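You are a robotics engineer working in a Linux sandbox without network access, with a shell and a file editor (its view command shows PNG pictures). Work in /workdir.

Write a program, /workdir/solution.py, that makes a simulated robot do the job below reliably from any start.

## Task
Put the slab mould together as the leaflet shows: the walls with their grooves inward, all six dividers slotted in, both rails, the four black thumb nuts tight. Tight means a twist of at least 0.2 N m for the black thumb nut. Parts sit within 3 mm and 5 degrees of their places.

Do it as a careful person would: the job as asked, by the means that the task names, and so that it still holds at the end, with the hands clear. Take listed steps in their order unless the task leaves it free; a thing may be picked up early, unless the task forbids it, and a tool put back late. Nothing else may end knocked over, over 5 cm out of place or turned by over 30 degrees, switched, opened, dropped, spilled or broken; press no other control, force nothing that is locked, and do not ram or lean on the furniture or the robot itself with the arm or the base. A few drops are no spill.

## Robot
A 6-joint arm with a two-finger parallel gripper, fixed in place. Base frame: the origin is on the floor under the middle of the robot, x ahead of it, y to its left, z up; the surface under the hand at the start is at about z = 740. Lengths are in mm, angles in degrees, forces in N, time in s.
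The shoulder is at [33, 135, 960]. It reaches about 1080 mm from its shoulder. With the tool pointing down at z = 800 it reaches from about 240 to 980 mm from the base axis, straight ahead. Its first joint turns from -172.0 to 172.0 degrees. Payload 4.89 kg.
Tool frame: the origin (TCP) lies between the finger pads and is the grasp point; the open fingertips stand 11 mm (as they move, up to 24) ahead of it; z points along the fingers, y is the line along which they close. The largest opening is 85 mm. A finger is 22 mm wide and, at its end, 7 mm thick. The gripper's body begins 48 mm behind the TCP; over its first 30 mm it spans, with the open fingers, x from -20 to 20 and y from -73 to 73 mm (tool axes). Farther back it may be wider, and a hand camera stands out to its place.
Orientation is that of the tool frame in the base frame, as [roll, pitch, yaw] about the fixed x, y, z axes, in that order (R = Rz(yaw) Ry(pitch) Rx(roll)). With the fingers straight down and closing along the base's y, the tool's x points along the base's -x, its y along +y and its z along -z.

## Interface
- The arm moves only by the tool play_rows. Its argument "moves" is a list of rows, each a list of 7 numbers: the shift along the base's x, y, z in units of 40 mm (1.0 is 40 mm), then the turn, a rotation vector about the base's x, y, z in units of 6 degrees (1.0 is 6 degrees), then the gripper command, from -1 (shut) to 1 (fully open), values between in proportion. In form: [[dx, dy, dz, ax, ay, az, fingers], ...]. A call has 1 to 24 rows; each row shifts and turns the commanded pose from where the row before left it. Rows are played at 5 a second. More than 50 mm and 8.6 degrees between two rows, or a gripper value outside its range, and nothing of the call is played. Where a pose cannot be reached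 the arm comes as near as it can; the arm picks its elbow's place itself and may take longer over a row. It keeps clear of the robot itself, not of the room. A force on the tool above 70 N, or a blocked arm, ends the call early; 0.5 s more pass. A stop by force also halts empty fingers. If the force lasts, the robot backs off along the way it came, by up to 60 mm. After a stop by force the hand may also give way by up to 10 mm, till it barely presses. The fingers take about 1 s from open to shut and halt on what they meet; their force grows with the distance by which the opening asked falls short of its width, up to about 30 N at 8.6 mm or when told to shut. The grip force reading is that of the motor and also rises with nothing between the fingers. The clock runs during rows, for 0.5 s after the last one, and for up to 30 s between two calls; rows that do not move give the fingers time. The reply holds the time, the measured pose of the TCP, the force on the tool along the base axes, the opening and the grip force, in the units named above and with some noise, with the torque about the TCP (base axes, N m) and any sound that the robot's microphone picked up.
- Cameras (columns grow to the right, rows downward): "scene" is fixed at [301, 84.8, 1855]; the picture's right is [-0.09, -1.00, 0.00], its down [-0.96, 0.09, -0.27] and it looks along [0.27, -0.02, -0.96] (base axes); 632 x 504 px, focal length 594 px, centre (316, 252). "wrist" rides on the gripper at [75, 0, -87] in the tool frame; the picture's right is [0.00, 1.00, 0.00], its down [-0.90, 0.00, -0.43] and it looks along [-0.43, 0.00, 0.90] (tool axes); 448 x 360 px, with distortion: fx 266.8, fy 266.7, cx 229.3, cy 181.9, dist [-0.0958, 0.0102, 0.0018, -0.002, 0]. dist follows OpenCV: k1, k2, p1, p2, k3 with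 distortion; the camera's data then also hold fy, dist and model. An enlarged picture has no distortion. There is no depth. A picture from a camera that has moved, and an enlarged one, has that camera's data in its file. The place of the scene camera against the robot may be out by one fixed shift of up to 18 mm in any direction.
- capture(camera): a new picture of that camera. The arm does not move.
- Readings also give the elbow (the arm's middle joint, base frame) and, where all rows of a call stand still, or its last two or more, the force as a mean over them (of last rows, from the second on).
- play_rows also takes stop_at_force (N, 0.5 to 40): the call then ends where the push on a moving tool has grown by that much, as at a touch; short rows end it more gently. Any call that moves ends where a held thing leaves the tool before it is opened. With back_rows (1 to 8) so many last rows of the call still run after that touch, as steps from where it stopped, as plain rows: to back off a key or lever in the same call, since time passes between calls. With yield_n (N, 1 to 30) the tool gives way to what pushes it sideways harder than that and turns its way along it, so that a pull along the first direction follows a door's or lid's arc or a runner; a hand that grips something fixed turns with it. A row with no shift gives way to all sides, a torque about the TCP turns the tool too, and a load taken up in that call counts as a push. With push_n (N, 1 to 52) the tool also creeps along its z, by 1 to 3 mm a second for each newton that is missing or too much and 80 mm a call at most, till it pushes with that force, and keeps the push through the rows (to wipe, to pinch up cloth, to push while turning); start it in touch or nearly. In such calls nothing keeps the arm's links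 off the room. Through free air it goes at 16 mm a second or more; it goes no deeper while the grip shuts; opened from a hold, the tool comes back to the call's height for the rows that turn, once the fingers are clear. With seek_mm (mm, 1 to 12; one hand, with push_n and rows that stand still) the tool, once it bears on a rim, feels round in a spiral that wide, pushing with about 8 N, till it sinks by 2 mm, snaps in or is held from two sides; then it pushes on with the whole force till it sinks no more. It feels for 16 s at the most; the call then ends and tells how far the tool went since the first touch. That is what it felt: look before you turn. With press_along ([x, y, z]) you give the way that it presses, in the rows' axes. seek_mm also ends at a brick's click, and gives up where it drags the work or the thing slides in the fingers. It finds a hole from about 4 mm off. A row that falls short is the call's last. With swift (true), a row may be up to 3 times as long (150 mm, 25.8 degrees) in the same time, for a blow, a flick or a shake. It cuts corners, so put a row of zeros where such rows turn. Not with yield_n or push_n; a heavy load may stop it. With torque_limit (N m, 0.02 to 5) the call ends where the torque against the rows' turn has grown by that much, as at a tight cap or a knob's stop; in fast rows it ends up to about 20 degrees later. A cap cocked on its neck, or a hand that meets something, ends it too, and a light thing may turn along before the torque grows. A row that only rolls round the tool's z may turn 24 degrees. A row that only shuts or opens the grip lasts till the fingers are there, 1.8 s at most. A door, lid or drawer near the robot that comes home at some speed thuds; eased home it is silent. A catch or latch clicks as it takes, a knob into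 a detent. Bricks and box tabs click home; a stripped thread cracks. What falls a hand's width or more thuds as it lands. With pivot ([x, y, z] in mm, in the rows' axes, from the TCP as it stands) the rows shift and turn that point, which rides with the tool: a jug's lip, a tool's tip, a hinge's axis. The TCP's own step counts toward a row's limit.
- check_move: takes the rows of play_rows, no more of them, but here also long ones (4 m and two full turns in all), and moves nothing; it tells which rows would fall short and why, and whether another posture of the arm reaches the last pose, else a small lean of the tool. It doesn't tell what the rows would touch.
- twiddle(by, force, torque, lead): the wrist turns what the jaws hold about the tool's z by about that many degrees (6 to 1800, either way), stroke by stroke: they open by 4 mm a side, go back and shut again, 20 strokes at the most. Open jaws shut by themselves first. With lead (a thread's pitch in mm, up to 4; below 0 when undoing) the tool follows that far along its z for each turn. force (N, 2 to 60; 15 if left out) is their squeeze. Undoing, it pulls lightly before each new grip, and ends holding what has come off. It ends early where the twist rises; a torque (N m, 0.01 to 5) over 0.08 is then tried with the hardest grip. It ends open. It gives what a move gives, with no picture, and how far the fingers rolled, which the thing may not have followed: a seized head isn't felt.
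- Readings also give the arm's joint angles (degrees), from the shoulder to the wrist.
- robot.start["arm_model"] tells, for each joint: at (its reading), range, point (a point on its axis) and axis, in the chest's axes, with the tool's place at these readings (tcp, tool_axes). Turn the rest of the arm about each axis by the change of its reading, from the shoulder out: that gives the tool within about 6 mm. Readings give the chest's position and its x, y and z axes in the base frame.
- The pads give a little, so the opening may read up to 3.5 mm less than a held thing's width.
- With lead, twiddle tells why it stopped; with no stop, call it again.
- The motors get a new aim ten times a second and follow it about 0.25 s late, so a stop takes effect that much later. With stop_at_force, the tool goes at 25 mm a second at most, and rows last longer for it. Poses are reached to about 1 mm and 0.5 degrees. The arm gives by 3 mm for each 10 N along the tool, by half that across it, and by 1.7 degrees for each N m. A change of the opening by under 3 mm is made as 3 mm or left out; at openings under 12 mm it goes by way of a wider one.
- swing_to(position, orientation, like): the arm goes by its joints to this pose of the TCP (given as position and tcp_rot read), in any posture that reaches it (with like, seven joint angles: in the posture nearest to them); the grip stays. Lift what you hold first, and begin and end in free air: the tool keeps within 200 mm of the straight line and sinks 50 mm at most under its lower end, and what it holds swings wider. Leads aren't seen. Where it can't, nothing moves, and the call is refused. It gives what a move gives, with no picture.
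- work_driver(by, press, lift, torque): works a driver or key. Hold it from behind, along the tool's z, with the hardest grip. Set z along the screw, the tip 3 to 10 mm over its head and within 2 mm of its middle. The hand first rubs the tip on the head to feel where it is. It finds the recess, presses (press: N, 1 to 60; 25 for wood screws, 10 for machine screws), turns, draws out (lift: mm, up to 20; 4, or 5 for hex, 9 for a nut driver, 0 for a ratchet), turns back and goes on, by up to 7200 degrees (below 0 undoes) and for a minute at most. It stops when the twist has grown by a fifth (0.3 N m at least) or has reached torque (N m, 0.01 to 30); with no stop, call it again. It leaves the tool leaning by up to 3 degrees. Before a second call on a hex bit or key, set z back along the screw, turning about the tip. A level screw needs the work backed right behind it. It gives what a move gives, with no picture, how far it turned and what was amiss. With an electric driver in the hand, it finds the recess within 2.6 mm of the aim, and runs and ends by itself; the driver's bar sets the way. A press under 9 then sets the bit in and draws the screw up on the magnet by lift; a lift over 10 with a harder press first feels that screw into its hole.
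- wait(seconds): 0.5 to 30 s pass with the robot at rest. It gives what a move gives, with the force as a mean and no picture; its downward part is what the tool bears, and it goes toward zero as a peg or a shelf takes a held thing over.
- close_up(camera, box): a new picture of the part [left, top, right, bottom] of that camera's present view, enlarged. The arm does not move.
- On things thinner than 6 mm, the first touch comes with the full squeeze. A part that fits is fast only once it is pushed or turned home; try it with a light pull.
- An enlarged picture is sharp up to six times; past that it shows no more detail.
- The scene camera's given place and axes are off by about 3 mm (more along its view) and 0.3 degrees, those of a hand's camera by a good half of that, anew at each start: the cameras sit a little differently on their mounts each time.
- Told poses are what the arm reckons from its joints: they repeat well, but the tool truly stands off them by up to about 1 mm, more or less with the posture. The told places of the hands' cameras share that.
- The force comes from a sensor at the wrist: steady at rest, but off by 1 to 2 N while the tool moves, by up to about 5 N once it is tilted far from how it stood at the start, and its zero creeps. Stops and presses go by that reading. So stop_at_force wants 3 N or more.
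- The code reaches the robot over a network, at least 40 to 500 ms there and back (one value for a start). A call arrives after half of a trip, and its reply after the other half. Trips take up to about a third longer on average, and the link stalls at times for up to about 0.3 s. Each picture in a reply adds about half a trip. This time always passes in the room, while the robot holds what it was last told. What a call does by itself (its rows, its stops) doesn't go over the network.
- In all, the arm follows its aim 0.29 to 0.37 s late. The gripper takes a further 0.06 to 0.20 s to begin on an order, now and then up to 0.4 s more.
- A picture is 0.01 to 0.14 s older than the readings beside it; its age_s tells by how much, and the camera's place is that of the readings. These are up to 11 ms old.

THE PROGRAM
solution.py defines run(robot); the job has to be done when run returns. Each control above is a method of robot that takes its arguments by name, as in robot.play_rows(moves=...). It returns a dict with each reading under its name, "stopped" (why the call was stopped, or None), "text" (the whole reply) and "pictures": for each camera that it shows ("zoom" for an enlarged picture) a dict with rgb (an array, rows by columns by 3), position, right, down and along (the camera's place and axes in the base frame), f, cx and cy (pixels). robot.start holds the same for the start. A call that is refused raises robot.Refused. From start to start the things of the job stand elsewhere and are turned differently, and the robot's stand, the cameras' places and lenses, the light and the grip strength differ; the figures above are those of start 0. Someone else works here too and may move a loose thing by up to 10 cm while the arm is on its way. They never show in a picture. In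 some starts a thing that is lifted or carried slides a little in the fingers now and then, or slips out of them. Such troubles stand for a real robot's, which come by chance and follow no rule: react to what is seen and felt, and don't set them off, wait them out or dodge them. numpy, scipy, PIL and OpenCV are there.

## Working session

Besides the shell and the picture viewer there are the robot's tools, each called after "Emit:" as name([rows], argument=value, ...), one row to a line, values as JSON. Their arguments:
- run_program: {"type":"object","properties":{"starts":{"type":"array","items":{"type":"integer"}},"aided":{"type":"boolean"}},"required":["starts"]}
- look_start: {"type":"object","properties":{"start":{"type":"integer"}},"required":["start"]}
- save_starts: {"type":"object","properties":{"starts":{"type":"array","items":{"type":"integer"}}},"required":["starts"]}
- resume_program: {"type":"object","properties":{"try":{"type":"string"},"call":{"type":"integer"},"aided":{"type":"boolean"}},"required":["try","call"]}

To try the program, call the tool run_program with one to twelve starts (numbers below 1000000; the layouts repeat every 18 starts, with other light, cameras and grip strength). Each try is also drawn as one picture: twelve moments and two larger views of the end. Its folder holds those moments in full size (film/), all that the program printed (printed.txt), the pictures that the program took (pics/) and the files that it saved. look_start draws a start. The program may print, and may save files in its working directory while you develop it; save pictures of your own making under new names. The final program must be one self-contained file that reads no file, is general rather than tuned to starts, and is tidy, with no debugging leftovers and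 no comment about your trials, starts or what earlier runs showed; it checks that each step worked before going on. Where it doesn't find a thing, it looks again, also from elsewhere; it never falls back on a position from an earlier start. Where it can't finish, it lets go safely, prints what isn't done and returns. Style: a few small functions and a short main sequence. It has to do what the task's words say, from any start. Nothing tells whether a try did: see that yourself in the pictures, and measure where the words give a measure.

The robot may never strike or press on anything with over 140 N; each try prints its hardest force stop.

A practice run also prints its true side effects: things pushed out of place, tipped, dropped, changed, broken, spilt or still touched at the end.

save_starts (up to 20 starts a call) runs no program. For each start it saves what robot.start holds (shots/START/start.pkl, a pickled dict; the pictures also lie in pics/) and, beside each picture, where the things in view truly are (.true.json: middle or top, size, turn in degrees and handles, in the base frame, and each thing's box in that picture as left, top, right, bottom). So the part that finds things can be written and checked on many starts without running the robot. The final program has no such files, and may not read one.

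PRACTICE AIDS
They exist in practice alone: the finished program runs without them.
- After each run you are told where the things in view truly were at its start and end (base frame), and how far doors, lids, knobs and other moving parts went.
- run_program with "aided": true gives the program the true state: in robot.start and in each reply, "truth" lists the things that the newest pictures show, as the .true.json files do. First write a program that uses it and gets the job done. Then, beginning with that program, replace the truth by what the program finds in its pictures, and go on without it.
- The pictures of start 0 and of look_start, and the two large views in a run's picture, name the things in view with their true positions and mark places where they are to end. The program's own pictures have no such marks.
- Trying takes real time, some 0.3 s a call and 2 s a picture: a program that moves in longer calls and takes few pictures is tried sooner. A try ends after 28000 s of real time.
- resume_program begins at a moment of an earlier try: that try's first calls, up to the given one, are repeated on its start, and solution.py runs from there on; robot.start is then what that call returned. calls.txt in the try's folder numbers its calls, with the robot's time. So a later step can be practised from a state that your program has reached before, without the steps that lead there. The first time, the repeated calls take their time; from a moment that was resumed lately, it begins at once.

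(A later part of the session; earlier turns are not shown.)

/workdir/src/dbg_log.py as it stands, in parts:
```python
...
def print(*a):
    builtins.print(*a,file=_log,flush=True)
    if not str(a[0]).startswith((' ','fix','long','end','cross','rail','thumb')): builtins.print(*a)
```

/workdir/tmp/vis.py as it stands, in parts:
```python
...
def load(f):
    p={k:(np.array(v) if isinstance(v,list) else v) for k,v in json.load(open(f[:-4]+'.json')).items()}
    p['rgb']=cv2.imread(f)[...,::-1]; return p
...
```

Emit:
run_program(starts=[54,56,57,62,64,70,72,73,74,75], aided=true)

```text
start 54: the program ran to its end; ended at 1142 s after 774 calls; force stops 0; side effects: none; picture: runs/024_start54/film.png
truly, at the start (base frame, mm): slab mould base middle [625.0, 46.0, 784.0], turned 91.0 degrees; long wall middle [472.0, 322.0, 762.0], turned -90.0 degrees; end wall middle [741.0, -272.0, 762.0], turned -69.0 degrees; long divider middle [615.0, -293.0, 769.0], turned -103.0 degrees; clamp rail middle [710.0, 315.0, 756.0], turned -75.0 degrees; long wall middle [586.0, 364.0, 762.0], turned 83.0 degrees; end wall middle [911.0, -232.0, 762.0], turned -50.0 degrees; long divider middle [648.0, -301.0, 769.0], turned -103.0 degrees; clamp rail middle [763.0, 329.0, 756.0], turned -75.0 degrees; cross divider middle [482.0, -263.0, 769.0], turned -103.0 degrees; cross divider middle [515.0, -271.0, 769.0], turned -103.0 degrees; cross divider middle [548.0, -278.0, 769.0], turned -103.0 degrees; cross divider middle [581.0, -286.0, 769.0], turned -103.0 degrees; black thumb nut middle [849.0, 460.0, 748.0], turned -30.0 degrees; black thumb nut middle [813.0, 533.0, 748.0], turned 155.0 degrees; black thumb nut middle [845.0, 287.0, 748.0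], turned 120.0 degrees
truly, at the end (base frame, mm): slab mould base middle [625.0, 46.0, 784.0], turned 91.0 degrees; long wall middle [472.0, 322.0, 762.0], turned -90.0 degrees; end wall middle [739.0, -225.0, 762.0], turned -79.0 degrees; long divider middle [619.0, -291.0, 769.0], turned -103.0 degrees; clamp rail middle [712.0, 315.0, 756.0], turned -76.0 degrees; long wall middle [586.0, 364.0, 762.0], turned 83.0 degrees; end wall middle [927.0, -208.0, 748.0], turned -44.0 degrees; long divider middle [651.0, -303.0, 769.0], turned -103.0 degrees; clamp rail middle [763.0, 329.0, 756.0], turned -75.0 degrees; cross divider middle [487.0, -264.0, 769.0], turned -103.0 degrees; cross divider middle [520.0, -271.0, 769.0], turned -103.0 degrees; cross divider middle [553.0, -277.0, 769.0], turned 77.0 degrees; cross divider middle [586.0, -287.0, 769.0], turned -103.0 degrees; black thumb nut middle [849.0, 460.0, 748.0], turned -30.0 degrees; black thumb nut middle [813.0, 533.0, 748.0], turned 155.0 degrees; black thumb nut middle [844.0, 288.0, 748.0], turned 120.0 degrees
he tool; the commanded pose is now the measured one clock: 277.9 | position: [728.3, -234.7, 903.8] | tcp_rot: [179.8, 0.2, 114.0] | force: [0.0, -0.3, 0.2] | torque: [0.04, 0.03, 0.0] | grip_width: 0.0 | grasp_force: 17.5 | joint angles: [-30.2, 34.2, 0.0, 80.8, 115.3, 90.0, 35.8] | elbow: [270.1, -114.2, 1311.1] | joints allow a turn about the tool's z of: [140.0, -210.0] | chest position: [0.0, -0.2, 959.9] | chest axes: [[1.0, -0.0002, -0.0001], [0.0002, 1.0, 0.0002], [0.0001, -0.0002, 1.0]] | stopped in row 5: the held thing left the tool; the commanded pose is now the measured one [-13.  38. 118.]
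trouble 4 long divider the arm was stopped on its way: stopped in row 1: the held thing left the tool; the commanded pose is now the measured one clock: 357.6 | position: [624.1, -250.5, 833.1] | tcp_rot: [-179.9, 0.4, 77.3] | force: [-0.4, -0.4, -0.7] | torque: [0.07, -0.02, -0.02] | grip_width: 0.0 | grasp_force: 16.7 | joint angles: [-36.3, 29.0, 0.0, 101.9, 131.0, 90.4, 66.4] | elbow: [230.1, -116.9, 1332.1] | joints allow a turn about the tool's z of: [100.0, -240.0] | chest position: [-0.1, 0.0, 959.9] | chest axes: [[1.0, 0.0, 0.0001], [0.0, 1.0, 0.0], [-0.0001, 0.0, 1.0]] | stopped in row 1: the held thing left the tool; the commanded pose is now the measured one [ 9. 43. 43.]
trouble 8 end wall the arm was stopped on its way: stopped in row 6: the held thing left the tool; the commanded pose is now the measured one clock: 570.5 | position: [814.0, -214.2, 905.2] | tcp_rot: [179.8, 0.1, 130.3] | force: [-1.0, -0.1, 0.7] | torque: [0.03, -0.09, -0.01] | grip_width: 0.0 | grasp_force: 16.7 | joint angles: [-25.8, 44.4, 0.0, 63.0, 107.6, 89.8, 24.0] | elbow: [331.1, -122.9, 1263.9] | joints allow a turn about the tool's z of: [150.0, -200.0] | chest position: [-0.2, 0.0, 959.9] | chest axes: [[1.0, 0.0, 0.0001], [0.0, 1.0, 0.0], [-0.0001, 0.0, 1.0]] | heard: thud | stopped in row 6: the held thing left the tool; the commanded pose is now the measured one [-96.  17. 120.]
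trouble 11 end wall no end wall is to be seen clock: 695.0 | position: [657.4, -258.3, 821.7] | tcp_rot: [179.9, 0.4, 77.1] | force: [-1.3, 0.0, -0.1] | torque: [0.0, -0.16, -0.03] | grip_width: 16.1 | grasp_force: 0.1 | joint angles: [-35.1, 33.5, 0.0, 96.2, 130.0, 90.4, 67.8] | elbow: [256.2, -128.9, 1314.0] | joints allow a turn about the tool's z of: [100.0, -240.0] | chest position: [-0.1, 0.0, 959.9] | chest axes: [[1.0, 0.0, 0.0], [0.0, 1.0, 0.0], [0.0, 0.0, 1.0]] [10. 43. 32.]

start 56: the program ran to its end; ended at 1046 s after 719 calls; force stops 0; side effects: none; picture: runs/024_start56/film.png
truly, at the start (base frame, mm): slab mould base middle [439.0, -231.0, 784.0], turned -98.0 degrees; long wall middle [537.0, 133.0, 762.0], turned 85.0 degrees; end wall middle [834.0, -536.0, 762.0], turned 53.0 degrees; long divider middle [706.0, -603.0, 769.0], turned -97.0 degrees; clamp rail middle [668.0, 73.0, 756.0], turned -78.0 degrees; long wall middle [601.0, 96.0, 762.0], turned 89.0 degrees; end wall middle [679.0, -387.0, 762.0], turned -25.0 degrees; long divider middle [740.0, -607.0, 769.0], turned -97.0 degrees; clamp rail middle [721.0, 85.0, 756.0], turned -78.0 degrees; cross divider middle [571.0, -588.0, 769.0], turned -97.0 degrees; cross divider middle [605.0, -591.0, 769.0], turned -97.0 degrees; cross divider middle [638.0, -595.0, 769.0], turned -97.0 degrees; cross divider middle [672.0, -599.0, 769.0], turned -97.0 degrees; black thumb nut middle [944.0, 39.0, 748.0], turned 35.0 degrees; black thumb nut middle [652.0, -130.0, 748.0], turned 99.0 degrees; black thumb nut middle [752.0, -309.0, 748.0], turned -80.0 degrees
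truly, at the end (base frame, mm): slab mould base middle [439.0, -231.0, 784.0], turned -98.0 degrees; long wall middle [537.0, 133.0, 762.0], turned 85.0 degrees; end wall middle [834.0, -536.0, 762.0], turned 53.0 degrees; long divider middle [707.0, -602.0, 769.0], turned -97.0 degrees; clamp rail middle [669.0, 72.0, 756.0], turned -78.0 degrees; long wall middle [601.0, 96.0, 762.0], turned 89.0 degrees; end wall middle [681.0, -386.0, 762.0], turned -25.0 degrees; long divider middle [742.0, -607.0, 769.0], turned -96.0 degrees; clamp rail middle [721.0, 84.0, 756.0], turned -78.0 degrees; cross divider middle [575.0, -587.0, 769.0], turned -97.0 degrees; cross divider middle [608.0, -592.0, 769.0], turned -97.0 degrees; cross divider middle [641.0, -595.0, 769.0], turned -97.0 degrees; cross divider middle [674.0, -599.0, 769.0], turned -97.0 degrees; black thumb nut middle [944.0, 39.0, 748.0], turned 35.0 degrees; black thumb nut middle [651.0, -129.0, 748.0], turned 106.0 degrees; black thumb nut middle [752.0, -309.0, 748.0], turned -80.0 degrees
 0.0], [0.0, 0.0, 1.0]] | stopped in row 3: the held thing left the tool; the commanded pose is now the measured one [ 6. 44. 33.]
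trouble 9 cross divider the cross divider is not where it was clock: 555.4 | position: [570.9, -576.2, 904.9] | tcp_rot: [-179.9, 0.0, 83.3] | force: [0.5, 0.3, 0.6] | mean force: [0.25, -0.07, 0.63] | torque: [-0.04, 0.09, 0.03] | grip_width: 20.4 | grasp_force: 0.0 | joint angles: [-58.4, 42.6, 0.0, 66.1, 108.6, 90.1, 38.2] | elbow: [216.8, -240.9, 1273.3] | joints allow a turn about the tool's z of: [130.0, -210.0] | chest position: [-0.3, 0.2, 960.0] | chest axes: [[1.0, 0.0, 0.0], [0.0, 1.0, 0.0], [0.0, 0.0, 1.0]] [-109. -189.  119.]
trouble 12 cross divider the cross divider is not where it was clock: 684.7 | position: [571.1, -575.5, 904.6] | tcp_rot: [-179.8, -0.2, 83.4] | force: [0.1, -0.1, 0.5] | mean force: [0.2, -0.41, 0.49] | torque: [0.01, 0.03, 0.03] | grip_width: 20.4 | grasp_force: 0.0 | joint angles: [-58.4, 42.6, 0.0, 66.1, 108.4, 90.0, 38.1] | elbow: [216.9, -240.9, 1273.2] | joints allow a turn about the tool's z of: [130.0, -210.0] | chest position: [-0.3, 0.2, 960.0] | chest axes: [[1.0, 0.0, 0.0], [0.0, 1.0, 0.0], [0.0, 0.0, 1.0]] [-109. -189.  119.]
trouble 15 thumb nut the arm was stopped on its way: stopped in row 14: the held thing left the tool; the commanded pose is now the measured one clock: 850.2 | position: [651.1, -131.0, 905.0] | tcp_rot: [179.8, -0.2, 90.6] | force: [-0.5, -0.2, 0.2] | mean force: [0.16, 0.09, 0.52] | torque: [0.02, -0.07, 0.03] | grip_width: 0.0 | grasp_force: 14.8 | joint angles: [-25.4, 21.8, 0.0, 100.2, 122.1, 89.8, 64.0] | elbow: [205.0, -61.1, 1354.9] | joints allow a turn about the tool's z of: [110.0, -240.0] | chest position: [-0.3, 0.2, 960.0] | chest axes: [[1.0, 0.0, 0.0], [0.0, 1.0, 0.0], [0.0, 0.0, 1.0]] | heard: thud | stopped in row 14: the held thing left the tool; the commanded pose is now the measured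 one [ -1.  -0. 149.]
trouble 16 cross divider the cross divider is not where it was clock: 862.9 | position: [571.6, -574.2, 904.8] | tcp_rot: [-180.0, 0.0, 83.3] | force: [0.3, -0.2, 0.3] | mean force: [0.3, -0.52, 0.5] | torque: [0.02, 0.04, 0.02] | grip_width: 20.4 | grasp_force: 0.1 | joint angles: [-58.3, 42.4, 0.0, 66.6, 109.0, 90.0, 38.4] | elbow: [215.9, -240.1, 1273.9] | joints allow a turn about the tool's z of: [130.0, -210.0] | chest position: [-0.3, 0.2, 960.0] | chest axes: [[1.0, 0.0, 0.0], [0.0, 1.0, 0.0], [0.0, 0.0, 1.0]] [ -80. -444.  149.]

start 57: the program ran to its end; ended at 1107 s after 877 calls; force stops 0; side effects: none; picture: runs/024_start57/film.png
truly, at the start (base frame, mm): slab mould base middle [480.0, -217.0, 784.0], turned 144.0 degrees; long wall middle [702.0, -23.0, 762.0], turned -170.0 degrees; end wall middle [668.0, -431.0, 762.0], turned -144.0 degrees; long divider middle [394.0, -534.0, 769.0], turned -134.0 degrees; clamp rail middle [933.0, -83.0, 756.0], turned -138.0 degrees; long wall middle [882.0, -39.0, 762.0], turned 44.0 degrees; end wall middle [607.0, -757.0, 762.0], turned 114.0 degrees; long divider middle [418.0, -557.0, 769.0], turned -134.0 degrees; clamp rail middle [969.0, -123.0, 756.0], turned -138.0 degrees; cross divider middle [296.0, -440.0, 769.0], turned -134.0 degrees; cross divider middle [320.0, -463.0, 769.0], turned -134.0 degrees; cross divider middle [345.0, -487.0, 769.0], turned -134.0 degrees; cross divider middle [369.0, -510.0, 769.0], turned -134.0 degrees; black thumb nut middle [877.0, -271.0, 748.0], turned -180.0 degrees; black thumb nut middle [810.0, -232.0, 748.0], turned -137.0 degrees; black thumb nut middle [954.0, -229.0, 748.0], turned 88.0 degrees
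truly, at the end (base frame, mm): slab mould base middle [480.0, -217.0, 784.0], turned 144.0 degrees; long wall middle [702.0, -23.0, 762.0], turned -170.0 degrees; end wall middle [669.0, -432.0, 762.0], turned -142.0 degrees; long divider middle [395.0, -535.0, 769.0], turned 46.0 degrees; clamp rail middle [934.0, -83.0, 756.0], turned -138.0 degrees; long wall middle [882.0, -39.0, 762.0], turned 44.0 degrees; end wall middle [607.0, -757.0, 762.0], turned 114.0 degrees; long divider middle [419.0, -558.0, 769.0], turned -134.0 degrees; clamp rail middle [969.0, -123.0, 756.0], turned -138.0 degrees; cross divider middle [298.0, -439.0, 769.0], turned -134.0 degrees; cross divider middle [321.0, -464.0, 769.0], turned -134.0 degrees; cross divider middle [346.0, -488.0, 769.0], turned -134.0 degrees; cross divider middle [370.0, -511.0, 769.0], turned -134.0 degrees; black thumb nut middle [877.0, -271.0, 748.0], turned -180.0 degrees; black thumb nut middle [810.0, -233.0, 748.0], turned -136.0 degrees; black thumb nut middle [954.0, -229.0, 748.0], turned 88.0 degrees

start 62: the program ran to its end; ended at 1316 s after 843 calls; force stops 0; side effects: none; picture: runs/024_start62/film.png
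truly, at the start (base frame, mm): slab mould base middle [417.0, -188.0, 784.0], turned -6.0 degrees; long wall middle [357.0, 265.0, 762.0], turned 142.0 degrees; end wall middle [342.0, -477.0, 762.0], turned 136.0 degrees; long divider middle [639.0, -441.0, 769.0], turned -94.0 degrees; clamp rail middle [645.0, 121.0, 756.0], turned -89.0 degrees; long wall middle [507.0, 111.0, 762.0], turned 94.0 degrees; end wall middle [882.0, -374.0, 762.0], turned -3.0 degrees; long divider middle [673.0, -443.0, 769.0], turned -94.0 degrees; clamp rail middle [699.0, 122.0, 756.0], turned -89.0 degrees; cross divider middle [503.0, -432.0, 769.0], turned -94.0 degrees; cross divider middle [537.0, -434.0, 769.0], turned -94.0 degrees; cross divider middle [571.0, -436.0, 769.0], turned -94.0 degrees; cross divider middle [605.0, -439.0, 769.0], turned -94.0 degrees; black thumb nut middle [871.0, 209.0, 748.0], turned 171.0 degrees; black thumb nut middle [758.0, 169.0, 748.0], turned -71.0 degrees; black thumb nut middle [431.0, 54.0, 748.0], turned -177.0 degrees
truly, at the end (base frame, mm): slab mould base middle [417.0, -188.0, 784.0], turned -6.0 degrees; long wall middle [357.0, 265.0, 762.0], turned 142.0 degrees; end wall middle [341.0, -476.0, 762.0], turned 136.0 degrees; long divider middle [641.0, -444.0, 769.0], turned 85.0 degrees; clamp rail middle [646.0, 120.0, 756.0], turned -89.0 degrees; long wall middle [507.0, 111.0, 762.0], turned 94.0 degrees; end wall middle [882.0, -374.0, 762.0], turned -3.0 degrees; long divider middle [675.0, -444.0, 769.0], turned -94.0 degrees; clamp rail middle [700.0, 122.0, 756.0], turned -89.0 degrees; cross divider middle [505.0, -433.0, 769.0], turned -94.0 degrees; cross divider middle [539.0, -434.0, 769.0], turned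 -94.0 degrees; cross divider middle [573.0, -436.0, 769.0], turned -94.0 degrees; cross divider middle [607.0, -439.0, 769.0], turned -94.0 degrees; black thumb nut middle [693.0, 426.0, 748.0], turned -128.0 degrees; black thumb nut middle [871.0, 209.0, 748.0], turned 171.0 degrees; black thumb nut middle [758.0, 169.0, 748.0], turned -71.0 degrees

start 64: the program crashed; ended at 558 s after 416 calls; force stops 0; side effects: none; picture: runs/024_start64/film.png
truly, at the start (base frame, mm): slab mould base middle [620.0, -68.0, 784.0], turned -81.0 degrees; long wall middle [549.0, 307.0, 762.0], turned -95.0 degrees; end wall middle [704.0, -342.0, 762.0], turned -71.0 degrees; long divider middle [536.0, -367.0, 769.0], turned -96.0 degrees; clamp rail middle [627.0, 267.0, 756.0], turned -96.0 degrees; long wall middle [379.0, 107.0, 762.0], turned 89.0 degrees; end wall middle [861.0, -341.0, 762.0], turned -159.0 degrees; long divider middle [570.0, -370.0, 769.0], turned -96.0 degrees; clamp rail middle [680.0, 262.0, 756.0], turned -96.0 degrees; cross divider middle [401.0, -353.0, 769.0], turned -96.0 degrees; cross divider middle [435.0, -356.0, 769.0], turned -96.0 degrees; cross divider middle [468.0, -360.0, 769.0], turned -96.0 degrees; cross divider middle [502.0, -363.0, 769.0], turned -96.0 degrees; black thumb nut middle [631.0, 407.0, 748.0], turned 114.0 degrees; black thumb nut middle [833.0, 261.0, 748.0], turned -78.0 degrees; black thumb nut middle [648.0, 463.0, 748.0], turned -95.0 degrees
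truly, at the end (base frame, mm): slab mould base middle [620.0, -68.0, 784.0], turned -81.0 degrees; long wall middle [549.0, 307.0, 762.0], turned -95.0 degrees; end wall middle [690.0, -349.0, 762.0], turned -76.0 degrees; clamp rail middle [627.0, 267.0, 756.0], turned -96.0 degrees; long wall middle [379.0, 107.0, 762.0], turned 89.0 degrees; end wall middle [835.0, -334.0, 748.0], turned -158.0 degrees; long divider middle [568.0, -369.0, 769.0], turned -96.0 degrees; clamp rail middle [680.0, 262.0, 756.0], turned -96.0 degrees; black thumb nut middle [631.0, 407.0, 748.0], turned 114.0 degrees; black thumb nut middle [833.0, 261.0, 748.0], turned -78.0 degrees; black thumb nut middle [648.0, 463.0, 748.0], turned -95.0 degrees; black thumb nut middle [793.0, 395.0, 748.0], turned 97.0 degrees; slab mould leaflet middle [884.0, -54.0, 873.0], turned -89.0 degrees; stamp leaflet middle [882.0, -700.0, 873.0], turned -90.0 degrees; locking frame middle [714.0, -640.0, 761.0], turned -90.0 degrees
 tool; the commanded pose is now the measured one clock: 260.8 | position: [696.6, -322.5, 905.2] | tcp_rot: [-179.6, -0.2, 109.1] | force: [0.0, -0.2, -0.3] | mean force: [0.91, -0.48, 0.5] | torque: [0.0, -0.01, -0.02] | grip_width: 0.0 | grasp_force: 24.5 | joint angles: [-37.6, 35.1, 0.0, 79.0, 113.7, 90.2, 33.3] | elbow: [257.8, -144.0, 1308.0] | joints allow a turn about the tool's z of: [140.0, -200.0] | chest position: [0.0, -0.0, 960.1] | chest axes: [[1.0, -0.0001, 0.0], [0.0001, 1.0, 0.0], [0.0, 0.0, 1.0]] | heard: thud | stopped in row 17: the held thing left the tool; the commanded pose is now the measured one [ -7.  20. 120.]
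trouble 8 end wall the arm was stopped on its way: stopped in row 5: the held thing left the tool; the commanded pose is now the measured one clock: 551.1 | position: [763.2, -356.5, 904.6] | tcp_rot: [180.0, 0.4, -158.4] | force: [-0.2, 0.4, -0.5] | torque: [-0.05, -0.05, -0.02] | grip_width: 0.0 | grasp_force: 25.5 | joint angles: [-36.8, 45.1, 0.0, 61.8, 107.0, 89.6, -58.4] | elbow: [305.0, -174.8, 1260.0] | joints allow a turn about the tool's z of: [230.0, -110.0] | chest position: [-0.1, -0.0, 960.1] | chest axes: [[1.0, 0.0, 0.0], [0.0, 1.0, 0.0], [0.0, 0.0, 1.0]] | stopped in row 5: the held thing left the tool; the commanded pose is now the measured one [-97. -15. 120.]
Traceback (most recent call last):
  File "solution.py", line 1088, in run
    job.travel(above(tool)); record(job,'mould',k)
    ~~~~~~~~~~^^^^^^^^^^^^^
  File "solution.py", line 687, in travel
    raise Trouble('the arm was stopped on its way: %s' % arm.state['stopped'])
<run_path>.Trouble: the arm was stopped on its way: stopped in row 5: the held thing left the tool; the commanded pose is now the measured one

During handling of the above exception, another exception occurred:

Traceback (most recent call last):
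  File "solution.py", line 1095, in run
    job.travel(downward(*job.home[:2,3],1000,yaw_of(arm.pose)))
    ~~~~~~~~~~^^^^^^^^^^^^^^^^^^^^^^^^^^^^^^^^^^^^^^^^^^^^^^^^^
  File "solution.py", line 687, in travel
    raise Trouble('the arm was stopped on its way: %s' % arm.state['stopped'])
<run_path>.Trouble: the arm was stopped on its way: stopped in row 15: the arm was blocked; the commanded pose is now the measured one

start 70: the program ran to its end; ended at 1261 s after 861 calls; force stops 0; side effects: none; picture: runs/024_start70/film.png
truly, at the start (base frame, mm): slab mould base middle [616.0, -276.0, 784.0], turned -166.0 degrees; long wall middle [512.0, -34.0, 762.0], turned -172.0 degrees; end wall middle [831.0, -488.0, 762.0], turned 86.0 degrees; long divider middle [734.0, -552.0, 769.0], turned -91.0 degrees; clamp rail middle [701.0, 69.0, 756.0], turned -91.0 degrees; long wall middle [964.0, 125.0, 762.0], turned 95.0 degrees; end wall middle [892.0, -552.0, 762.0], turned -90.0 degrees; long divider middle [768.0, -552.0, 769.0], turned -91.0 degrees; clamp rail middle [755.0, 69.0, 756.0], turned -91.0 degrees; cross divider middle [598.0, -550.0, 769.0], turned -91.0 degrees; cross divider middle [632.0, -550.0, 769.0], turned -91.0 degrees; cross divider middle [666.0, -551.0, 769.0], turned -91.0 degrees; cross divider middle [700.0, -551.0, 769.0], turned -91.0 degrees; black thumb nut middle [610.0, 185.0, 748.0], turned -94.0 degrees; black thumb nut middle [754.0, -87.0, 748.0], turned 129.0 degrees; black thumb nut middle [823.0, -146.0, 748.0], turned 2.0 degrees
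truly, at the end (base frame, mm): slab mould base middle [616.0, -276.0, 784.0], turned -166.0 degrees; long wall middle [512.0, -34.0, 762.0], turned -172.0 degrees; end wall middle [830.0, -490.0, 762.0], turned 86.0 degrees; long divider middle [634.0, -324.0, 762.0], turned -1.0 degrees; clamp rail middle [701.0, 69.0, 756.0], turned -91.0 degrees; long wall middle [964.0, 125.0, 762.0], turned 95.0 degrees; end wall middle [892.0, -552.0, 762.0], turned -90.0 degrees; long divider middle [769.0, -551.0, 769.0], turned -91.0 degrees; clamp rail middle [755.0, 68.0, 756.0], turned -90.0 degrees; cross divider middle [599.0, -549.0, 769.0], turned -90.0 degrees; cross divider middle [633.0, -550.0, 769.0], turned -90.0 degrees; cross divider middle [666.0, -551.0, 769.0], turned -91.0 degrees; cross divider middle [700.0, -551.0, 769.0], turned -91.0 degrees; black thumb nut middle [610.0, 185.0, 748.0], turned -94.0 degrees; black thumb nut middle [753.0, -89.0, 748.0], turned 130.0 degrees; black thumb nut middle [823.0, -146.0, 748.0], turned 2.0 degrees
trouble 3 cross divider lift stopped in row 4: the held thing left the tool; the commanded pose is now the measured one clock: 329.4 | position: [596.3, -537.3, 823.9] | tcp_rot: [179.9, -0.3, 89.2] | force: [0.5, 0.5, -0.6] | torque: [-0.08, 0.09, -0.02] | grip_width: 0.0 | grasp_force: 23.3 | joint angles: [-55.3, 45.9, 0.0, 73.1, 118.7, 89.7, 35.5] | elbow: [238.9, -247.1, 1256.0] | joints allow a turn about the tool's z of: [140.0, -210.0] | chest position: [0.1, -0.0, 960.0] | chest axes: [[1.0, 0.0, 0.0], [0.0, 1.0, 0.0], [0.0, 0.0, 1.0]] | stopped in row 4: the held thing left the tool; the commanded pose is now the measured one [-1. 12. 34.]
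trouble 10 long divider the arm was stopped on its way: stopped in row 8: the held thing left the tool; the commanded pose is now the measured one clock: 741.8 | position: [623.1, -345.9, 905.4] | tcp_rot: [-179.7, 0.1, 158.7] | force: [0.3, 1.0, -0.3] | torque: [-0.15, 0.07, 0.0] | grip_width: 0.0 | grasp_force: 25.1 | joint angles: [-43.2, 28.4, 0.0, 90.1, 118.6, 90.2, -21.9] | elbow: [212.0, -133.0, 1334.0] | joints allow a turn about the tool's z of: [190.0, -150.0] | chest position: [0.1, -0.0, 960.0] | chest axes: [[1.0, 0.0, 0.0], [0.0, 1.0, 0.0], [0.0, 0.0, 1.0]] | heard: thud | stopped in row 8: the held thing left the tool; the commanded pose is now the measured one [-111.  207.  116.]

start 72: the program ran to its end; ended at 1590 s after 874 calls; force stops 0; side effects: none; picture: runs/024_start72/film.png
truly, at the start (base frame, mm): slab mould base middle [625.0, 45.0, 784.0], turned 91.0 degrees; long wall middle [472.0, 322.0, 762.0], turned -90.0 degrees; end wall middle [741.0, -273.0, 762.0], turned -69.0 degrees; long divider middle [614.0, -294.0, 769.0], turned -103.0 degrees; clamp rail middle [711.0, 315.0, 756.0], turned -75.0 degrees; long wall middle [587.0, 364.0, 762.0], turned 83.0 degrees; end wall middle [910.0, -232.0, 762.0], turned -50.0 degrees; long divider middle [648.0, -301.0, 769.0], turned -103.0 degrees; clamp rail middle [763.0, 329.0, 756.0], turned -75.0 degrees; cross divider middle [482.0, -264.0, 769.0], turned -103.0 degrees; cross divider middle [515.0, -271.0, 769.0], turned -103.0 degrees; cross divider middle [548.0, -279.0, 769.0], turned -103.0 degrees; cross divider middle [581.0, -286.0, 769.0], turned -103.0 degrees; black thumb nut middle [849.0, 459.0, 748.0], turned -30.0 degrees; black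 thumb nut middle [813.0, 533.0, 748.0], turned 155.0 degrees; black thumb nut middle [845.0, 287.0, 748.0], turned 120.0 degrees
truly, at the end (base frame, mm): slab mould base middle [625.0, 45.0, 784.0], turned 91.0 degrees; long wall middle [472.0, 322.0, 762.0], turned -90.0 degrees; end wall middle [741.0, -274.0, 762.0], turned -69.0 degrees; long divider middle [611.0, -297.0, 769.0], turned -103.0 degrees; clamp rail middle [710.0, 316.0, 756.0], turned -76.0 degrees; long wall middle [587.0, 364.0, 762.0], turned 83.0 degrees; end wall middle [910.0, -232.0, 762.0], turned -50.0 degrees; long divider middle [645.0, -301.0, 769.0], turned -103.0 degrees; clamp rail middle [763.0, 329.0, 756.0], turned -75.0 degrees; cross divider middle [478.0, -262.0, 769.0], turned -103.0 degrees; cross divider middle [512.0, -270.0, 769.0], turned -103.0 degrees; cross divider middle [545.0, -279.0, 769.0], turned -103.0 degrees; cross divider middle [579.0, -285.0, 769.0], turned -103.0 degrees; black thumb nut middle [849.0, 459.0, 748.0], turned -30.0 degrees; black thumb nut middle [813.0, 533.0, 748.0], turned 155.0 degrees; black thumb nut middle [845.0, 285.0, 748.0], turned 120.0 degrees

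start 73: the program ran to its end; ended at 1186 s after 828 calls; force stops 0; side effects: none; picture: runs/024_start73/film.png
truly, at the start (base frame, mm): slab mould base middle [602.0, -30.0, 784.0], turned -87.0 degrees; long wall middle [411.0, 308.0, 762.0], turned 62.0 degrees; end wall middle [772.0, -288.0, 762.0], turned -81.0 degrees; long divider middle [655.0, -320.0, 769.0], turned -89.0 degrees; clamp rail middle [681.0, 280.0, 756.0], turned -78.0 degrees; long wall middle [569.0, 300.0, 762.0], turned 91.0 degrees; end wall middle [878.0, -322.0, 762.0], turned -80.0 degrees; long divider middle [689.0, -320.0, 769.0], turned -89.0 degrees; clamp rail middle [734.0, 291.0, 756.0], turned -78.0 degrees; cross divider middle [519.0, -322.0, 769.0], turned -89.0 degrees; cross divider middle [553.0, -321.0, 769.0], turned -89.0 degrees; cross divider middle [587.0, -321.0, 769.0], turned -89.0 degrees; cross divider middle [621.0, -321.0, 769.0], turned -89.0 degrees; black thumb nut middle [774.0, 492.0, 748.0], turned 95.0 degrees; black thumb nut middle [830.0, 270.0, 748.0], turned -161.0 degrees; black thumb nut middle [783.0, 55.0, 748.0], turned -3.0 degrees
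truly, at the end (base frame, mm): slab mould base middle [602.0, -30.0, 784.0], turned -87.0 degrees; long wall middle [411.0, 308.0, 762.0], turned 62.0 degrees; end wall middle [773.0, -287.0, 762.0], turned -82.0 degrees; long divider middle [658.0, -320.0, 769.0], turned -89.0 degrees; clamp rail middle [682.0, 281.0, 756.0], turned -78.0 degrees; long wall middle [569.0, 300.0, 762.0], turned 91.0 degrees; end wall middle [878.0, -322.0, 762.0], turned -80.0 degrees; long divider middle [691.0, -320.0, 769.0], turned -89.0 degrees; cross divider middle [521.0, -322.0, 769.0], turned -89.0 degrees; cross divider middle [555.0, -322.0, 769.0], turned -89.0 degrees; cross divider middle [590.0, -321.0, 769.0], turned -89.0 degrees; cross divider middle [624.0, -320.0, 769.0], turned -89.0 degrees; black thumb nut middle [784.0, 56.0, 748.0], turned -3.0 degrees; slab mould leaflet middle [941.0, 2.0, 873.0], turned -90.0 degrees; rail rest middle [708.0, 286.0, 746.0], turned -78.0 degrees; divider rack middle [607.0, -321.0, 750.0], turned -89.0 degrees

start 74: the program ran to its end; ended at 1371 s after 857 calls; force stops 0; side effects: none; picture: runs/024_start74/film.png
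truly, at the start (base frame, mm): slab mould base middle [439.0, -231.0, 784.0], turned -98.0 degrees; long wall middle [537.0, 133.0, 762.0], turned 85.0 degrees; end wall middle [835.0, -536.0, 762.0], turned 53.0 degrees; long divider middle [706.0, -603.0, 769.0], turned -96.0 degrees; clamp rail middle [668.0, 74.0, 756.0], turned -78.0 degrees; long wall middle [601.0, 97.0, 762.0], turned 89.0 degrees; end wall middle [679.0, -386.0, 762.0], turned -25.0 degrees; long divider middle [740.0, -607.0, 769.0], turned -96.0 degrees; clamp rail middle [721.0, 85.0, 756.0], turned -78.0 degrees; cross divider middle [571.0, -587.0, 769.0], turned -96.0 degrees; cross divider middle [605.0, -591.0, 769.0], turned -96.0 degrees; cross divider middle [639.0, -595.0, 769.0], turned -96.0 degrees; cross divider middle [672.0, -599.0, 769.0], turned -96.0 degrees; black thumb nut middle [944.0, 40.0, 748.0], turned 35.0 degrees; black thumb nut middle [652.0, -129.0, 748.0], turned 99.0 degrees; black thumb nut middle [752.0, -308.0, 748.0], turned -80.0 degrees
truly, at the end (base frame, mm): slab mould base middle [439.0, -231.0, 784.0], turned -98.0 degrees; long wall middle [537.0, 133.0, 762.0], turned 85.0 degrees; end wall middle [835.0, -536.0, 762.0], turned 53.0 degrees; long divider middle [702.0, -602.0, 769.0], turned -97.0 degrees; clamp rail middle [668.0, 74.0, 756.0], turned -78.0 degrees; long wall middle [601.0, 97.0, 762.0], turned 89.0 degrees; end wall middle [680.0, -387.0, 762.0], turned -27.0 degrees; long divider middle [737.0, -606.0, 769.0], turned -97.0 degrees; clamp rail middle [721.0, 85.0, 756.0], turned -78.0 degrees; cross divider middle [568.0, -587.0, 769.0], turned -97.0 degrees; cross divider middle [601.0, -590.0, 769.0], turned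 -97.0 degrees; cross divider middle [635.0, -594.0, 769.0], turned -97.0 degrees; cross divider middle [669.0, -598.0, 769.0], turned -97.0 degrees; black thumb nut middle [720.0, -136.0, 748.0], turned 88.0 degrees; black thumb nut middle [752.0, -308.0, 748.0], turned -80.0 degrees; black thumb nut middle [680.0, -211.0, 748.0], turned -58.0 degrees
trouble 19 thumb nut the fingers missed the thumb nut clock: 1362.9 | position: [652.0, -129.4, 787.7] | tcp_rot: [-179.7, 0.1, 88.5] | force: [0.3, 1.2, 0.8] | torque: [-0.15, 0.05, 0.0] | grip_width: 36.7 | grasp_force: 0.0 | joint angles: [-25.0, 32.3, 0.0, 105.2, 137.3, 90.2, 66.5] | elbow: [269.0, -90.0, 1318.9] | joints allow a turn about the tool's z of: [100.0, -240.0] | chest position: [0.1, 0.1, 960.0] | chest axes: [[1.0, 0.0, 0.0], [0.0, 1.0, 0.0], [0.0, 0.0, 1.0]] [-0.  0. 32.]

start 75: the program ran to its end; ended at 1098 s after 748 calls; force stops 0; side effects: none; picture: runs/024_start75/film.png
truly, at the start (base frame, mm): slab mould base middle [480.0, -217.0, 784.0], turned 144.0 degrees; long wall middle [702.0, -23.0, 762.0], turned -170.0 degrees; end wall middle [668.0, -431.0, 762.0], turned -144.0 degrees; long divider middle [394.0, -534.0, 769.0], turned -134.0 degrees; clamp rail middle [933.0, -83.0, 756.0], turned -138.0 degrees; long wall middle [882.0, -39.0, 762.0], turned 44.0 degrees; end wall middle [607.0, -757.0, 762.0], turned 114.0 degrees; long divider middle [418.0, -557.0, 769.0], turned -134.0 degrees; clamp rail middle [969.0, -123.0, 756.0], turned -138.0 degrees; cross divider middle [296.0, -440.0, 769.0], turned -134.0 degrees; cross divider middle [320.0, -463.0, 769.0], turned -134.0 degrees; cross divider middle [345.0, -487.0, 769.0], turned -134.0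 degrees; cross divider middle [369.0, -510.0, 769.0], turned -134.0 degrees; black thumb nut middle [877.0, -271.0, 748.0], turned -180.0 degrees; black thumb nut middle [810.0, -232.0, 748.0], turned -137.0 degrees; black thumb nut middle [954.0, -229.0, 748.0], turned 88.0 degrees
truly, at the end (base frame, mm): slab mould base middle [480.0, -217.0, 784.0], turned 144.0 degrees; long wall middle [702.0, -23.0, 762.0], turned -170.0 degrees; end wall middle [688.0, -475.0, 748.0], turned -147.0 degrees; long divider middle [496.0, -191.0, 782.0], turned -35.0 degrees; clamp rail middle [934.0, -81.0, 756.0], turned -138.0 degrees; long wall middle [882.0, -39.0, 762.0], turned 44.0 degrees; end wall middle [604.0, -761.0, 762.0], turned 116.0 degrees; long divider middle [413.0, -549.0, 769.0], turned -132.0 degrees; clamp rail middle [970.0, -122.0, 756.0], turned -138.0 degrees; cross divider middle [290.0, -434.0, 769.0], turned -133.0 degrees; cross divider middle [313.0, -458.0, 769.0], turned -132.0 degrees; cross divider middle [339.0, -482.0, 769.0], turned -132.0 degrees; cross divider middle [363.0, -503.0, 769.0], turned -132.0 degrees; black thumb nut middle [877.0, -271.0, 748.0], turned -180.0 degrees; black thumb nut middle [811.0, -232.0, 748.0], turned -122.0 degrees; black thumb nut middle [954.0, -229.0, 748.0], turned 88.0 degrees
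trouble 2 end wall the arm was stopped on its way: stopped in row 4: the held thing left the tool; the commanded pose is now the measured one clock: 262.5 | position: [647.4, -436.7, 904.9] | tcp_rot: [-179.7, -0.1, -143.5] | force: [1.1, -0.2, -0.2] | torque: [0.01, 0.15, 0.01] | grip_width: 0.0 | grasp_force: 36.0 | joint angles: [-47.1, 37.2, 0.0, 75.5, 113.0, 90.1, -83.6] | elbow: [240.1, -184.2, 1298.2] | joints allow a turn about the tool's z of: [250.0, -90.0] | chest position: [0.2, -0.0, 960.2] | chest axes: [[1.0, -0.0001, 0.0], [0.0001, 1.0, 0.0], [0.0, 0.0, 1.0]] | stopped in row 4: the held thing left the tool; the commanded pose is now the measured one [-21.  -6. 120.]
trouble 4 long divider the arm was stopped on its way: stopped in row 22: the held thing left the tool; the commanded pose is now the measured one clock: 346.1 | position: [459.4, -168.1, 904.6] | tcp_rot: [179.8, -0.1, 143.7] | force: [1.0, -0.1, 0.5] | mean force: [0.7, 0.51, 0.48] | torque: [-0.01, 0.13, 0.01] | grip_width: 0.0 | grasp_force: 35.2 | joint angles: [-40.9, 0.1, 0.0, 127.3, 127.3, 89.8, -4.6] | elbow: [64.9, 4.9, 1385.1] | joints allow a turn about the tool's z of: [180.0, -170.0] | chest position: [0.2, 0.1, 960.2] | chest axes: [[1.0, 0.0, 0.0], [0.0, 1.0, 0.0], [0.0, 0.0, 1.0]] | heard: thud | stopped in row 22: the held thing left the tool; the commanded pose is now the measured one [ 63. 364. 115.]
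trouble 13 long divider the long divider is not where it was clock: 786.2 | position: [446.7, -522.3, 905.1] | tcp_rot: [-180.0, 0.0, 46.8] | force: [1.0, 0.4, -0.2] | mean force: [1.22, 0.18, 0.04] | torque: [-0.07, 0.15, 0.02] | grip_width: 20.0 | grasp_force: 0.1 | joint angles: [-65.4, 27.1, 0.0, 92.1, 119.2, 90.0, 67.8] | elbow: [147.0, -173.0, 1338.0] | joints allow a turn about the tool's z of: [100.0, -240.0] | chest position: [0.2, 0.1, 960.2] | chest axes: [[1.0, 0.0, 0.0], [0.0, 1.0, 0.0], [0.0, 0.0, 1.0]] [156. -88. 115.]
trouble 17 long divider the long divider is not where it was clock: 972.1 | position: [446.5, -522.5, 905.2] | tcp_rot: [-179.7, 0.1, 46.8] | force: [1.2, 0.6, 0.8] | mean force: [1.43, 0.23, 0.73] | torque: [-0.1, 0.17, 0.01] | grip_width: 20.0 | grasp_force: 0.1 | joint angles: [-65.3, 27.2, 0.0, 91.9, 118.9, 90.2, 67.9] | elbow: [147.0, -173.9, 1338.1] | joints allow a turn about the tool's z of: [100.0, -240.0] | chest position: [0.2, 0.1, 960.2] | chest axes: [[1.0, 0.0, 0.0], [0.0, 1.0, 0.0], [0.0, 0.0, 1.0]] [156. -89. 115.]
```

```bash
cd /workdir
python3 - <<'E'
import pickle,numpy as np,re
np.set_printoptions(suppress=True,precision=1)
for s in (54,56,57,62,64,70,72,73,74,75):
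    L=pickle.load(open(f'/workdir/runs/024_start{s}/log.pkl','rb'))
    by={}
    for r in L: by.setdefault(r['k'],[]).append(r)
    out=[]
    for k,rs in by.items():
        d0=rs[0]['d']; 
        for r in rs[1:]:
            if r['d'] is None or d0 is None: out.append(f"{k}?{r['tag']}"); continue
            dd=r['d']-d0
            if abs(dd).max()>1.6 or r['truth']['tilt']>0: out.append(f"{k}:{r['name'][:7]}/{r['tag'][:1]} d={dd} t={r['truth']['tilt']}")
    print(s,len(by),' | '.join(out))
    for l in open(f'/workdir/runs/024_start{s}/log.txt'):
        if l.startswith('trouble'): print('    ',l[:60].strip(), l[l.rindex('['):].strip())
        if l.startswith('  after'):
            home=np.array([float(x) for x in re.findall(r'-?\d+\.?\d*',l[:l.index(']')])])
            items=eval(l[l.index(']')+1:])
            print('        ',home,sorted(set((tuple(c),t) for c,t in items if t>0 or np.hypot(*(np.array(c)-home)[:2])<25)))
E
```

```text
54 19 0:cross d/m d=[ 1.1  1.2 -3.7] t=2 | 0:cross d/s d=[ 0.8  0.2 -3.6] t=2 | 1:long di/m d=[ 0.4 -0.3 -4.2] t=4 | 1:long di/s d=[ 0.1 -0.2 -3.9] t=4 | 3:cross d/m d=[ 0.8  1.  -5.6] t=4 | 3:cross d/s d=[ 0.3  0.8 -5.2] t=4 | 5:end wal/m d=[-0.6  0.1 -0.5] t=1 | 6:cross d/m d=[ 1.   0.8 -4.3] t=3 | 6:cross d/s d=[ 0.8  0.2 -4.8] t=3 | 10:long di/m d=[ 0.1  0.5 -3.2] t=4 | 10:long di/s d=[ 0.1  0.1 -2.8] t=3 | 15:thumb n/m d=[-0.3 -0.3 -0.2] t=1 | 15:thumb n/s d=[ 0.  -0.  -0.1] t=1 | 17:long di/m d=[-0.3  0.9 -0. ] t=1 | 18:rail/m d=[ 1.2 -2.1  0.4] t=0 | 18:rail/s d=[ 0.7 -2.1  0.7] t=0 | 19:thumb n/m d=[-0.6 -0.  -0.4] t=1 | 19:thumb n/s d=[-0.5  0.1  0. ] t=1
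     trouble 2 end wall the arm was stopped on its way: stopped i [-13.  38. 118.]
         [ 741. -273.  786.] []
     trouble 4 long divider the arm was stopped on its way: stopp [ 9. 43. 43.]
         [ 615. -294.  790.] [((615.0, -291.0, 769.0), 0)]
     trouble 8 end wall the arm was stopped on its way: stopped i [-96.  17. 120.]
         [ 910. -232.  785.] [((927.0, -208.0, 748.0), 90)]
     trouble 11 end wall no end wall is to be seen clock: 695.0 | [10. 43. 32.]
         [ 647. -302.  790.] [((927.0, -208.0, 748.0), 90)]
56 16 0:cross d/m d=[-0.6 -1.3  0.3] t=1 | 3:cross d/m d=[-0.  -1.5 -3.5] t=3 | 3:cross d/s d=[-0.1 -0.8 -3.6] t=3 | 13:long di/m d=[ 1.2 -1.   0.5] t=1 | 17:long di/m d=[ 0.8 -0.7  0.8] t=1 | 19:thumb n/m d=[0.2 1.1 0.8] t=1
     trouble 6 cross divider the cross divider is not where it wa [-108. -189.  120.]
         [ 679. -386.  786.] [((575.0, -587.0, 769.0), 7), ((608.0, -592.0, 769.0), 3), ((642.0, -596.0, 769.0), 3), ((676.0, -599.0, 769.0), 3)]
     trouble 7 long divider lift stopped in row 3: the held thing [ 6. 44. 33.]
         [ 707. -604.  790.] [((575.0, -587.0, 769.0), 7), ((608.0, -592.0, 769.0), 3), ((642.0, -596.0, 769.0), 3), ((676.0, -599.0, 769.0), 3), ((707.0, -602.0, 769.0), 4)]
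     trouble 9 cross divider the cross divider is not where it wa [-109. -189.  119.]
         [ 679. -387.  786.] [((575.0, -587.0, 769.0), 7), ((608.0, -592.0, 769.0), 3), ((642.0, -596.0, 769.0), 3), ((676.0, -599.0, 769.0), 3), ((707.0, -602.0, 769.0), 4)]
     trouble 12 cross divider the cross divider is not where it w [-109. -189.  119.]
         [ 680. -386.  786.] [((575.0, -587.0, 769.0), 8), ((608.0, -592.0, 769.0), 3), ((642.0, -596.0, 769.0), 3), ((676.0, -599.0, 769.0), 3), ((707.0, -602.0, 769.0), 3)]
     trouble 15 thumb nut the arm was stopped on its way: stopped [ -1.  -0. 149.]
         [ 652. -130.  756.] [((651.0, -129.0, 748.0), 0)]
     trouble 16 cross divider the cross divider is not where it w [ -80. -444.  149.]
         [ 652. -130.  756.] [((575.0, -587.0, 769.0), 8), ((608.0, -592.0, 769.0), 3), ((642.0, -596.0, 769.0), 3), ((676.0, -599.0, 769.0), 3), ((707.0, -602.0, 769.0), 3)]
57 20 1:long di/m d=[2.1 0.2 0.2] t=0 | 1:long di/s d=[1.7 0.6 0.3] t=0 | 14:rail/m d=[ 1.8 -0.5  0.4] t=0 | 14:rail/s d=[ 1.8 -0.3  0.5] t=0
62 20 4:long di/m d=[-1.6  0.2  0.4] t=0 | 7:long di/m d=[-1.8  0.5 -0.4] t=0 | 10:long di/s d=[-1.7 -0.4 -0.4] t=0 | 15:thumb n/m d=[ 0.3 -0.1  0.1] t=1 | 16:cross d/m d=[-0.6  0.5  0.5] t=1 | 16:cross d/s d=[-0.7 -0.5  0.6] t=1 | 19:thumb n/m d=[-0.4 -0.3  0.4] t=1
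64 8 
     trouble 2 end wall the arm was stopped on its way: stopped i [ -7.  20. 120.]
         [ 704. -343.  785.] [((690.0, -349.0, 762.0), 0)]
     trouble 8 end wall the arm was stopped on its way: stopped i [-97. -15. 120.]
70 20 1:long di/m d=[ 1.9 -0.2 -0.8] t=0 | 1:long di/s d=[ 1.7 -0.1 -0.5] t=0 | 2:end wal/m d=[ 0.1 -0.5 -2.1] t=2 | 2:end wal/s d=[ 0.9  0.  -2.5] t=2 | 6:cross d/m d=[-0.3  0.1 -4.1] t=2 | 6:cross d/s d=[ 0.   0.2 -3.7] t=2 | 12:cross d/s d=[-0.1  0.7 -0.2] t=1 | 14:rail/s d=[-0.1  0.5 -2.3] t=1 | 15:thumb n/m d=[-0.1 -1.1 -0.4] t=1 | 15:thumb n/s d=[ 0.2 -0.8 -0.4] t=1 | 19:thumb n/m d=[-0.1 -0.7 -0. ] t=1 | 19:thumb n/s d=[-0.2 -0.1 -0.3] t=1
     trouble 3 cross divider lift stopped in row 4: the held thin [-1. 12. 34.]
         [ 597. -550.  790.] [((598.0, -549.0, 769.0), 0)]
     trouble 10 long divider the arm was stopped on its way: stop [-111.  207.  116.]
         [ 733. -553.  790.] [((634.0, -324.0, 762.0), 90)]
72 20 1:long di/m d=[-0.2 -0.   0.2] t=1 | 7:long di/m d=[-0.4 -0.3  0.3] t=1 | 13:long di/m d=[ 0.6 -0.2 -0.4] t=1 | 13:long di/s d=[ 1.  -0.  -0.2] t=1 | 15:thumb n/m d=[-0.4 -0.1  0.2] t=1 | 15:thumb n/s d=[-0.2  0.5  0.1] t=1 | 17:long di/m d=[-0.1 -1.1  0.5] t=1 | 18:rail/m d=[0.3 1.4 1.1] t=1 | 19:thumb n/m d=[ 0.   0.4 -0.4] t=1 | 19:thumb n/s d=[ 0.4  1.  -0.1] t=1
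73 20 0:cross d/m d=[ 0.6 -0.5 -0.2] t=1 | 4:long di/m d=[-0.2  0.4 -0.2] t=1 | 4:long di/s d=[0.3 0.7 0.4] t=1 | 9:cross d/m d=[ 1.  -0.9 -1. ] t=1 | 9:cross d/s d=[ 0.3 -0.5 -0.2] t=1 | 11:end wal/m d=[-1.2  0.8 -0.3] t=1 | 15:thumb n/m d=[-0.2  0.1 -0.2] t=1
74 19 0:cross d/m d=[ 1.9 -0.4  0.4] t=0 | 14:rail/s d=[ 0.4 -1.4  0.4] t=1 | 18:rail/m d=[-0.5  1.9  0.4] t=0 | 18:rail/s d=[-0.5  1.7  0. ] t=1
     trouble 19 thumb nut the fingers missed the thumb nut clock: [-0.  0. 32.]
         [ 652. -130.  756.] []
75 18 1:long di/m d=[-0.3 -1.3 -0.1] t=1 | 1:long di/s d=[ 0.3 -1.8 -0.1] t=0 | 3:cross d/m d=[ 0.3 -0.3 -0.4] t=1 | 5:end wal/m d=[-1.9 -1.1 -0.3] t=0 | 5:end wal/s d=[-1.8 -1.2 -0.7] t=0 | 6:cross d/m d=[ 0.2 -0.1  0.3] t=1 | 7:long di/s d=[ 0.8 -1.8  0.4] t=0 | 10:long di/m d=[ 0.4 -2.   0. ] t=0 | 11:end wal/m d=[-1.2  0.3 -7.4] t=7 | 11:end wal/s d=[-0.9 -0.1 -7.3] t=8 | 14:rail/m d=[-0.5 -1.6  0.9] t=1 | 16:cross d/m d=[-0.1 -0.1  0.4] t=1
     trouble 2 end wall the arm was stopped on its way: stopped i [-21.  -6. 120.]
         [ 668. -430.  785.] [((688.0, -475.0, 748.0), 90)]
     trouble 4 long divider the arm was stopped on its way: stopp [ 63. 364. 115.]
         [ 396. -532.  790.] []
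     trouble 13 long divider the long divider is not where it was [156. -88. 115.]
         [ 290. -433.  790.] [((290.0, -434.0, 769.0), 0), ((313.0, -458.0, 769.0), 4), ((363.0, -503.0, 769.0), 6), ((413.0, -549.0, 769.0), 5)]
     trouble 17 long divider the long divider is not where it was [156. -89. 115.]
         [ 290. -433.  790.] [((290.0, -434.0, 769.0), 0), ((313.0, -458.0, 769.0), 4), ((363.0, -503.0, 769.0), 6), ((413.0, -549.0, 769.0), 5)]
```

```bash
cd /workdir
python3 - <<'E'
import pickle,numpy as np,cv2
rows=[]
for s,ks in ((54,(0,3,9,1,7)),(70,(6,2)),(75,(11,))):
    L=pickle.load(open(f'/workdir/runs/024_start{s}/log.pkl','rb'))
    for k in ks:
        rs=[r for r in L if r['k']==k]
        ims=[cv2.imdecode(r['pics'][0]['rgb'],1)[...,::-1] for r in rs[:2]]
        ims=[cv2.resize(i,None,fx=.75,fy=.75,interpolation=cv2.INTER_AREA) for i in ims]
        for i,r in zip(ims,rs): cv2.putText(i,f"{s}/{k} {r['tag']} t{r['truth']['tilt']}",(3,15),0,.5,(0,0,255),1)
        rows.append(np.hstack(ims))
cv2.imwrite('tmp/o.jpg',np.vstack([np.hstack(rows[i:i+2]) for i in range(0,8,2)]))
E
```

```text
(no output)
```

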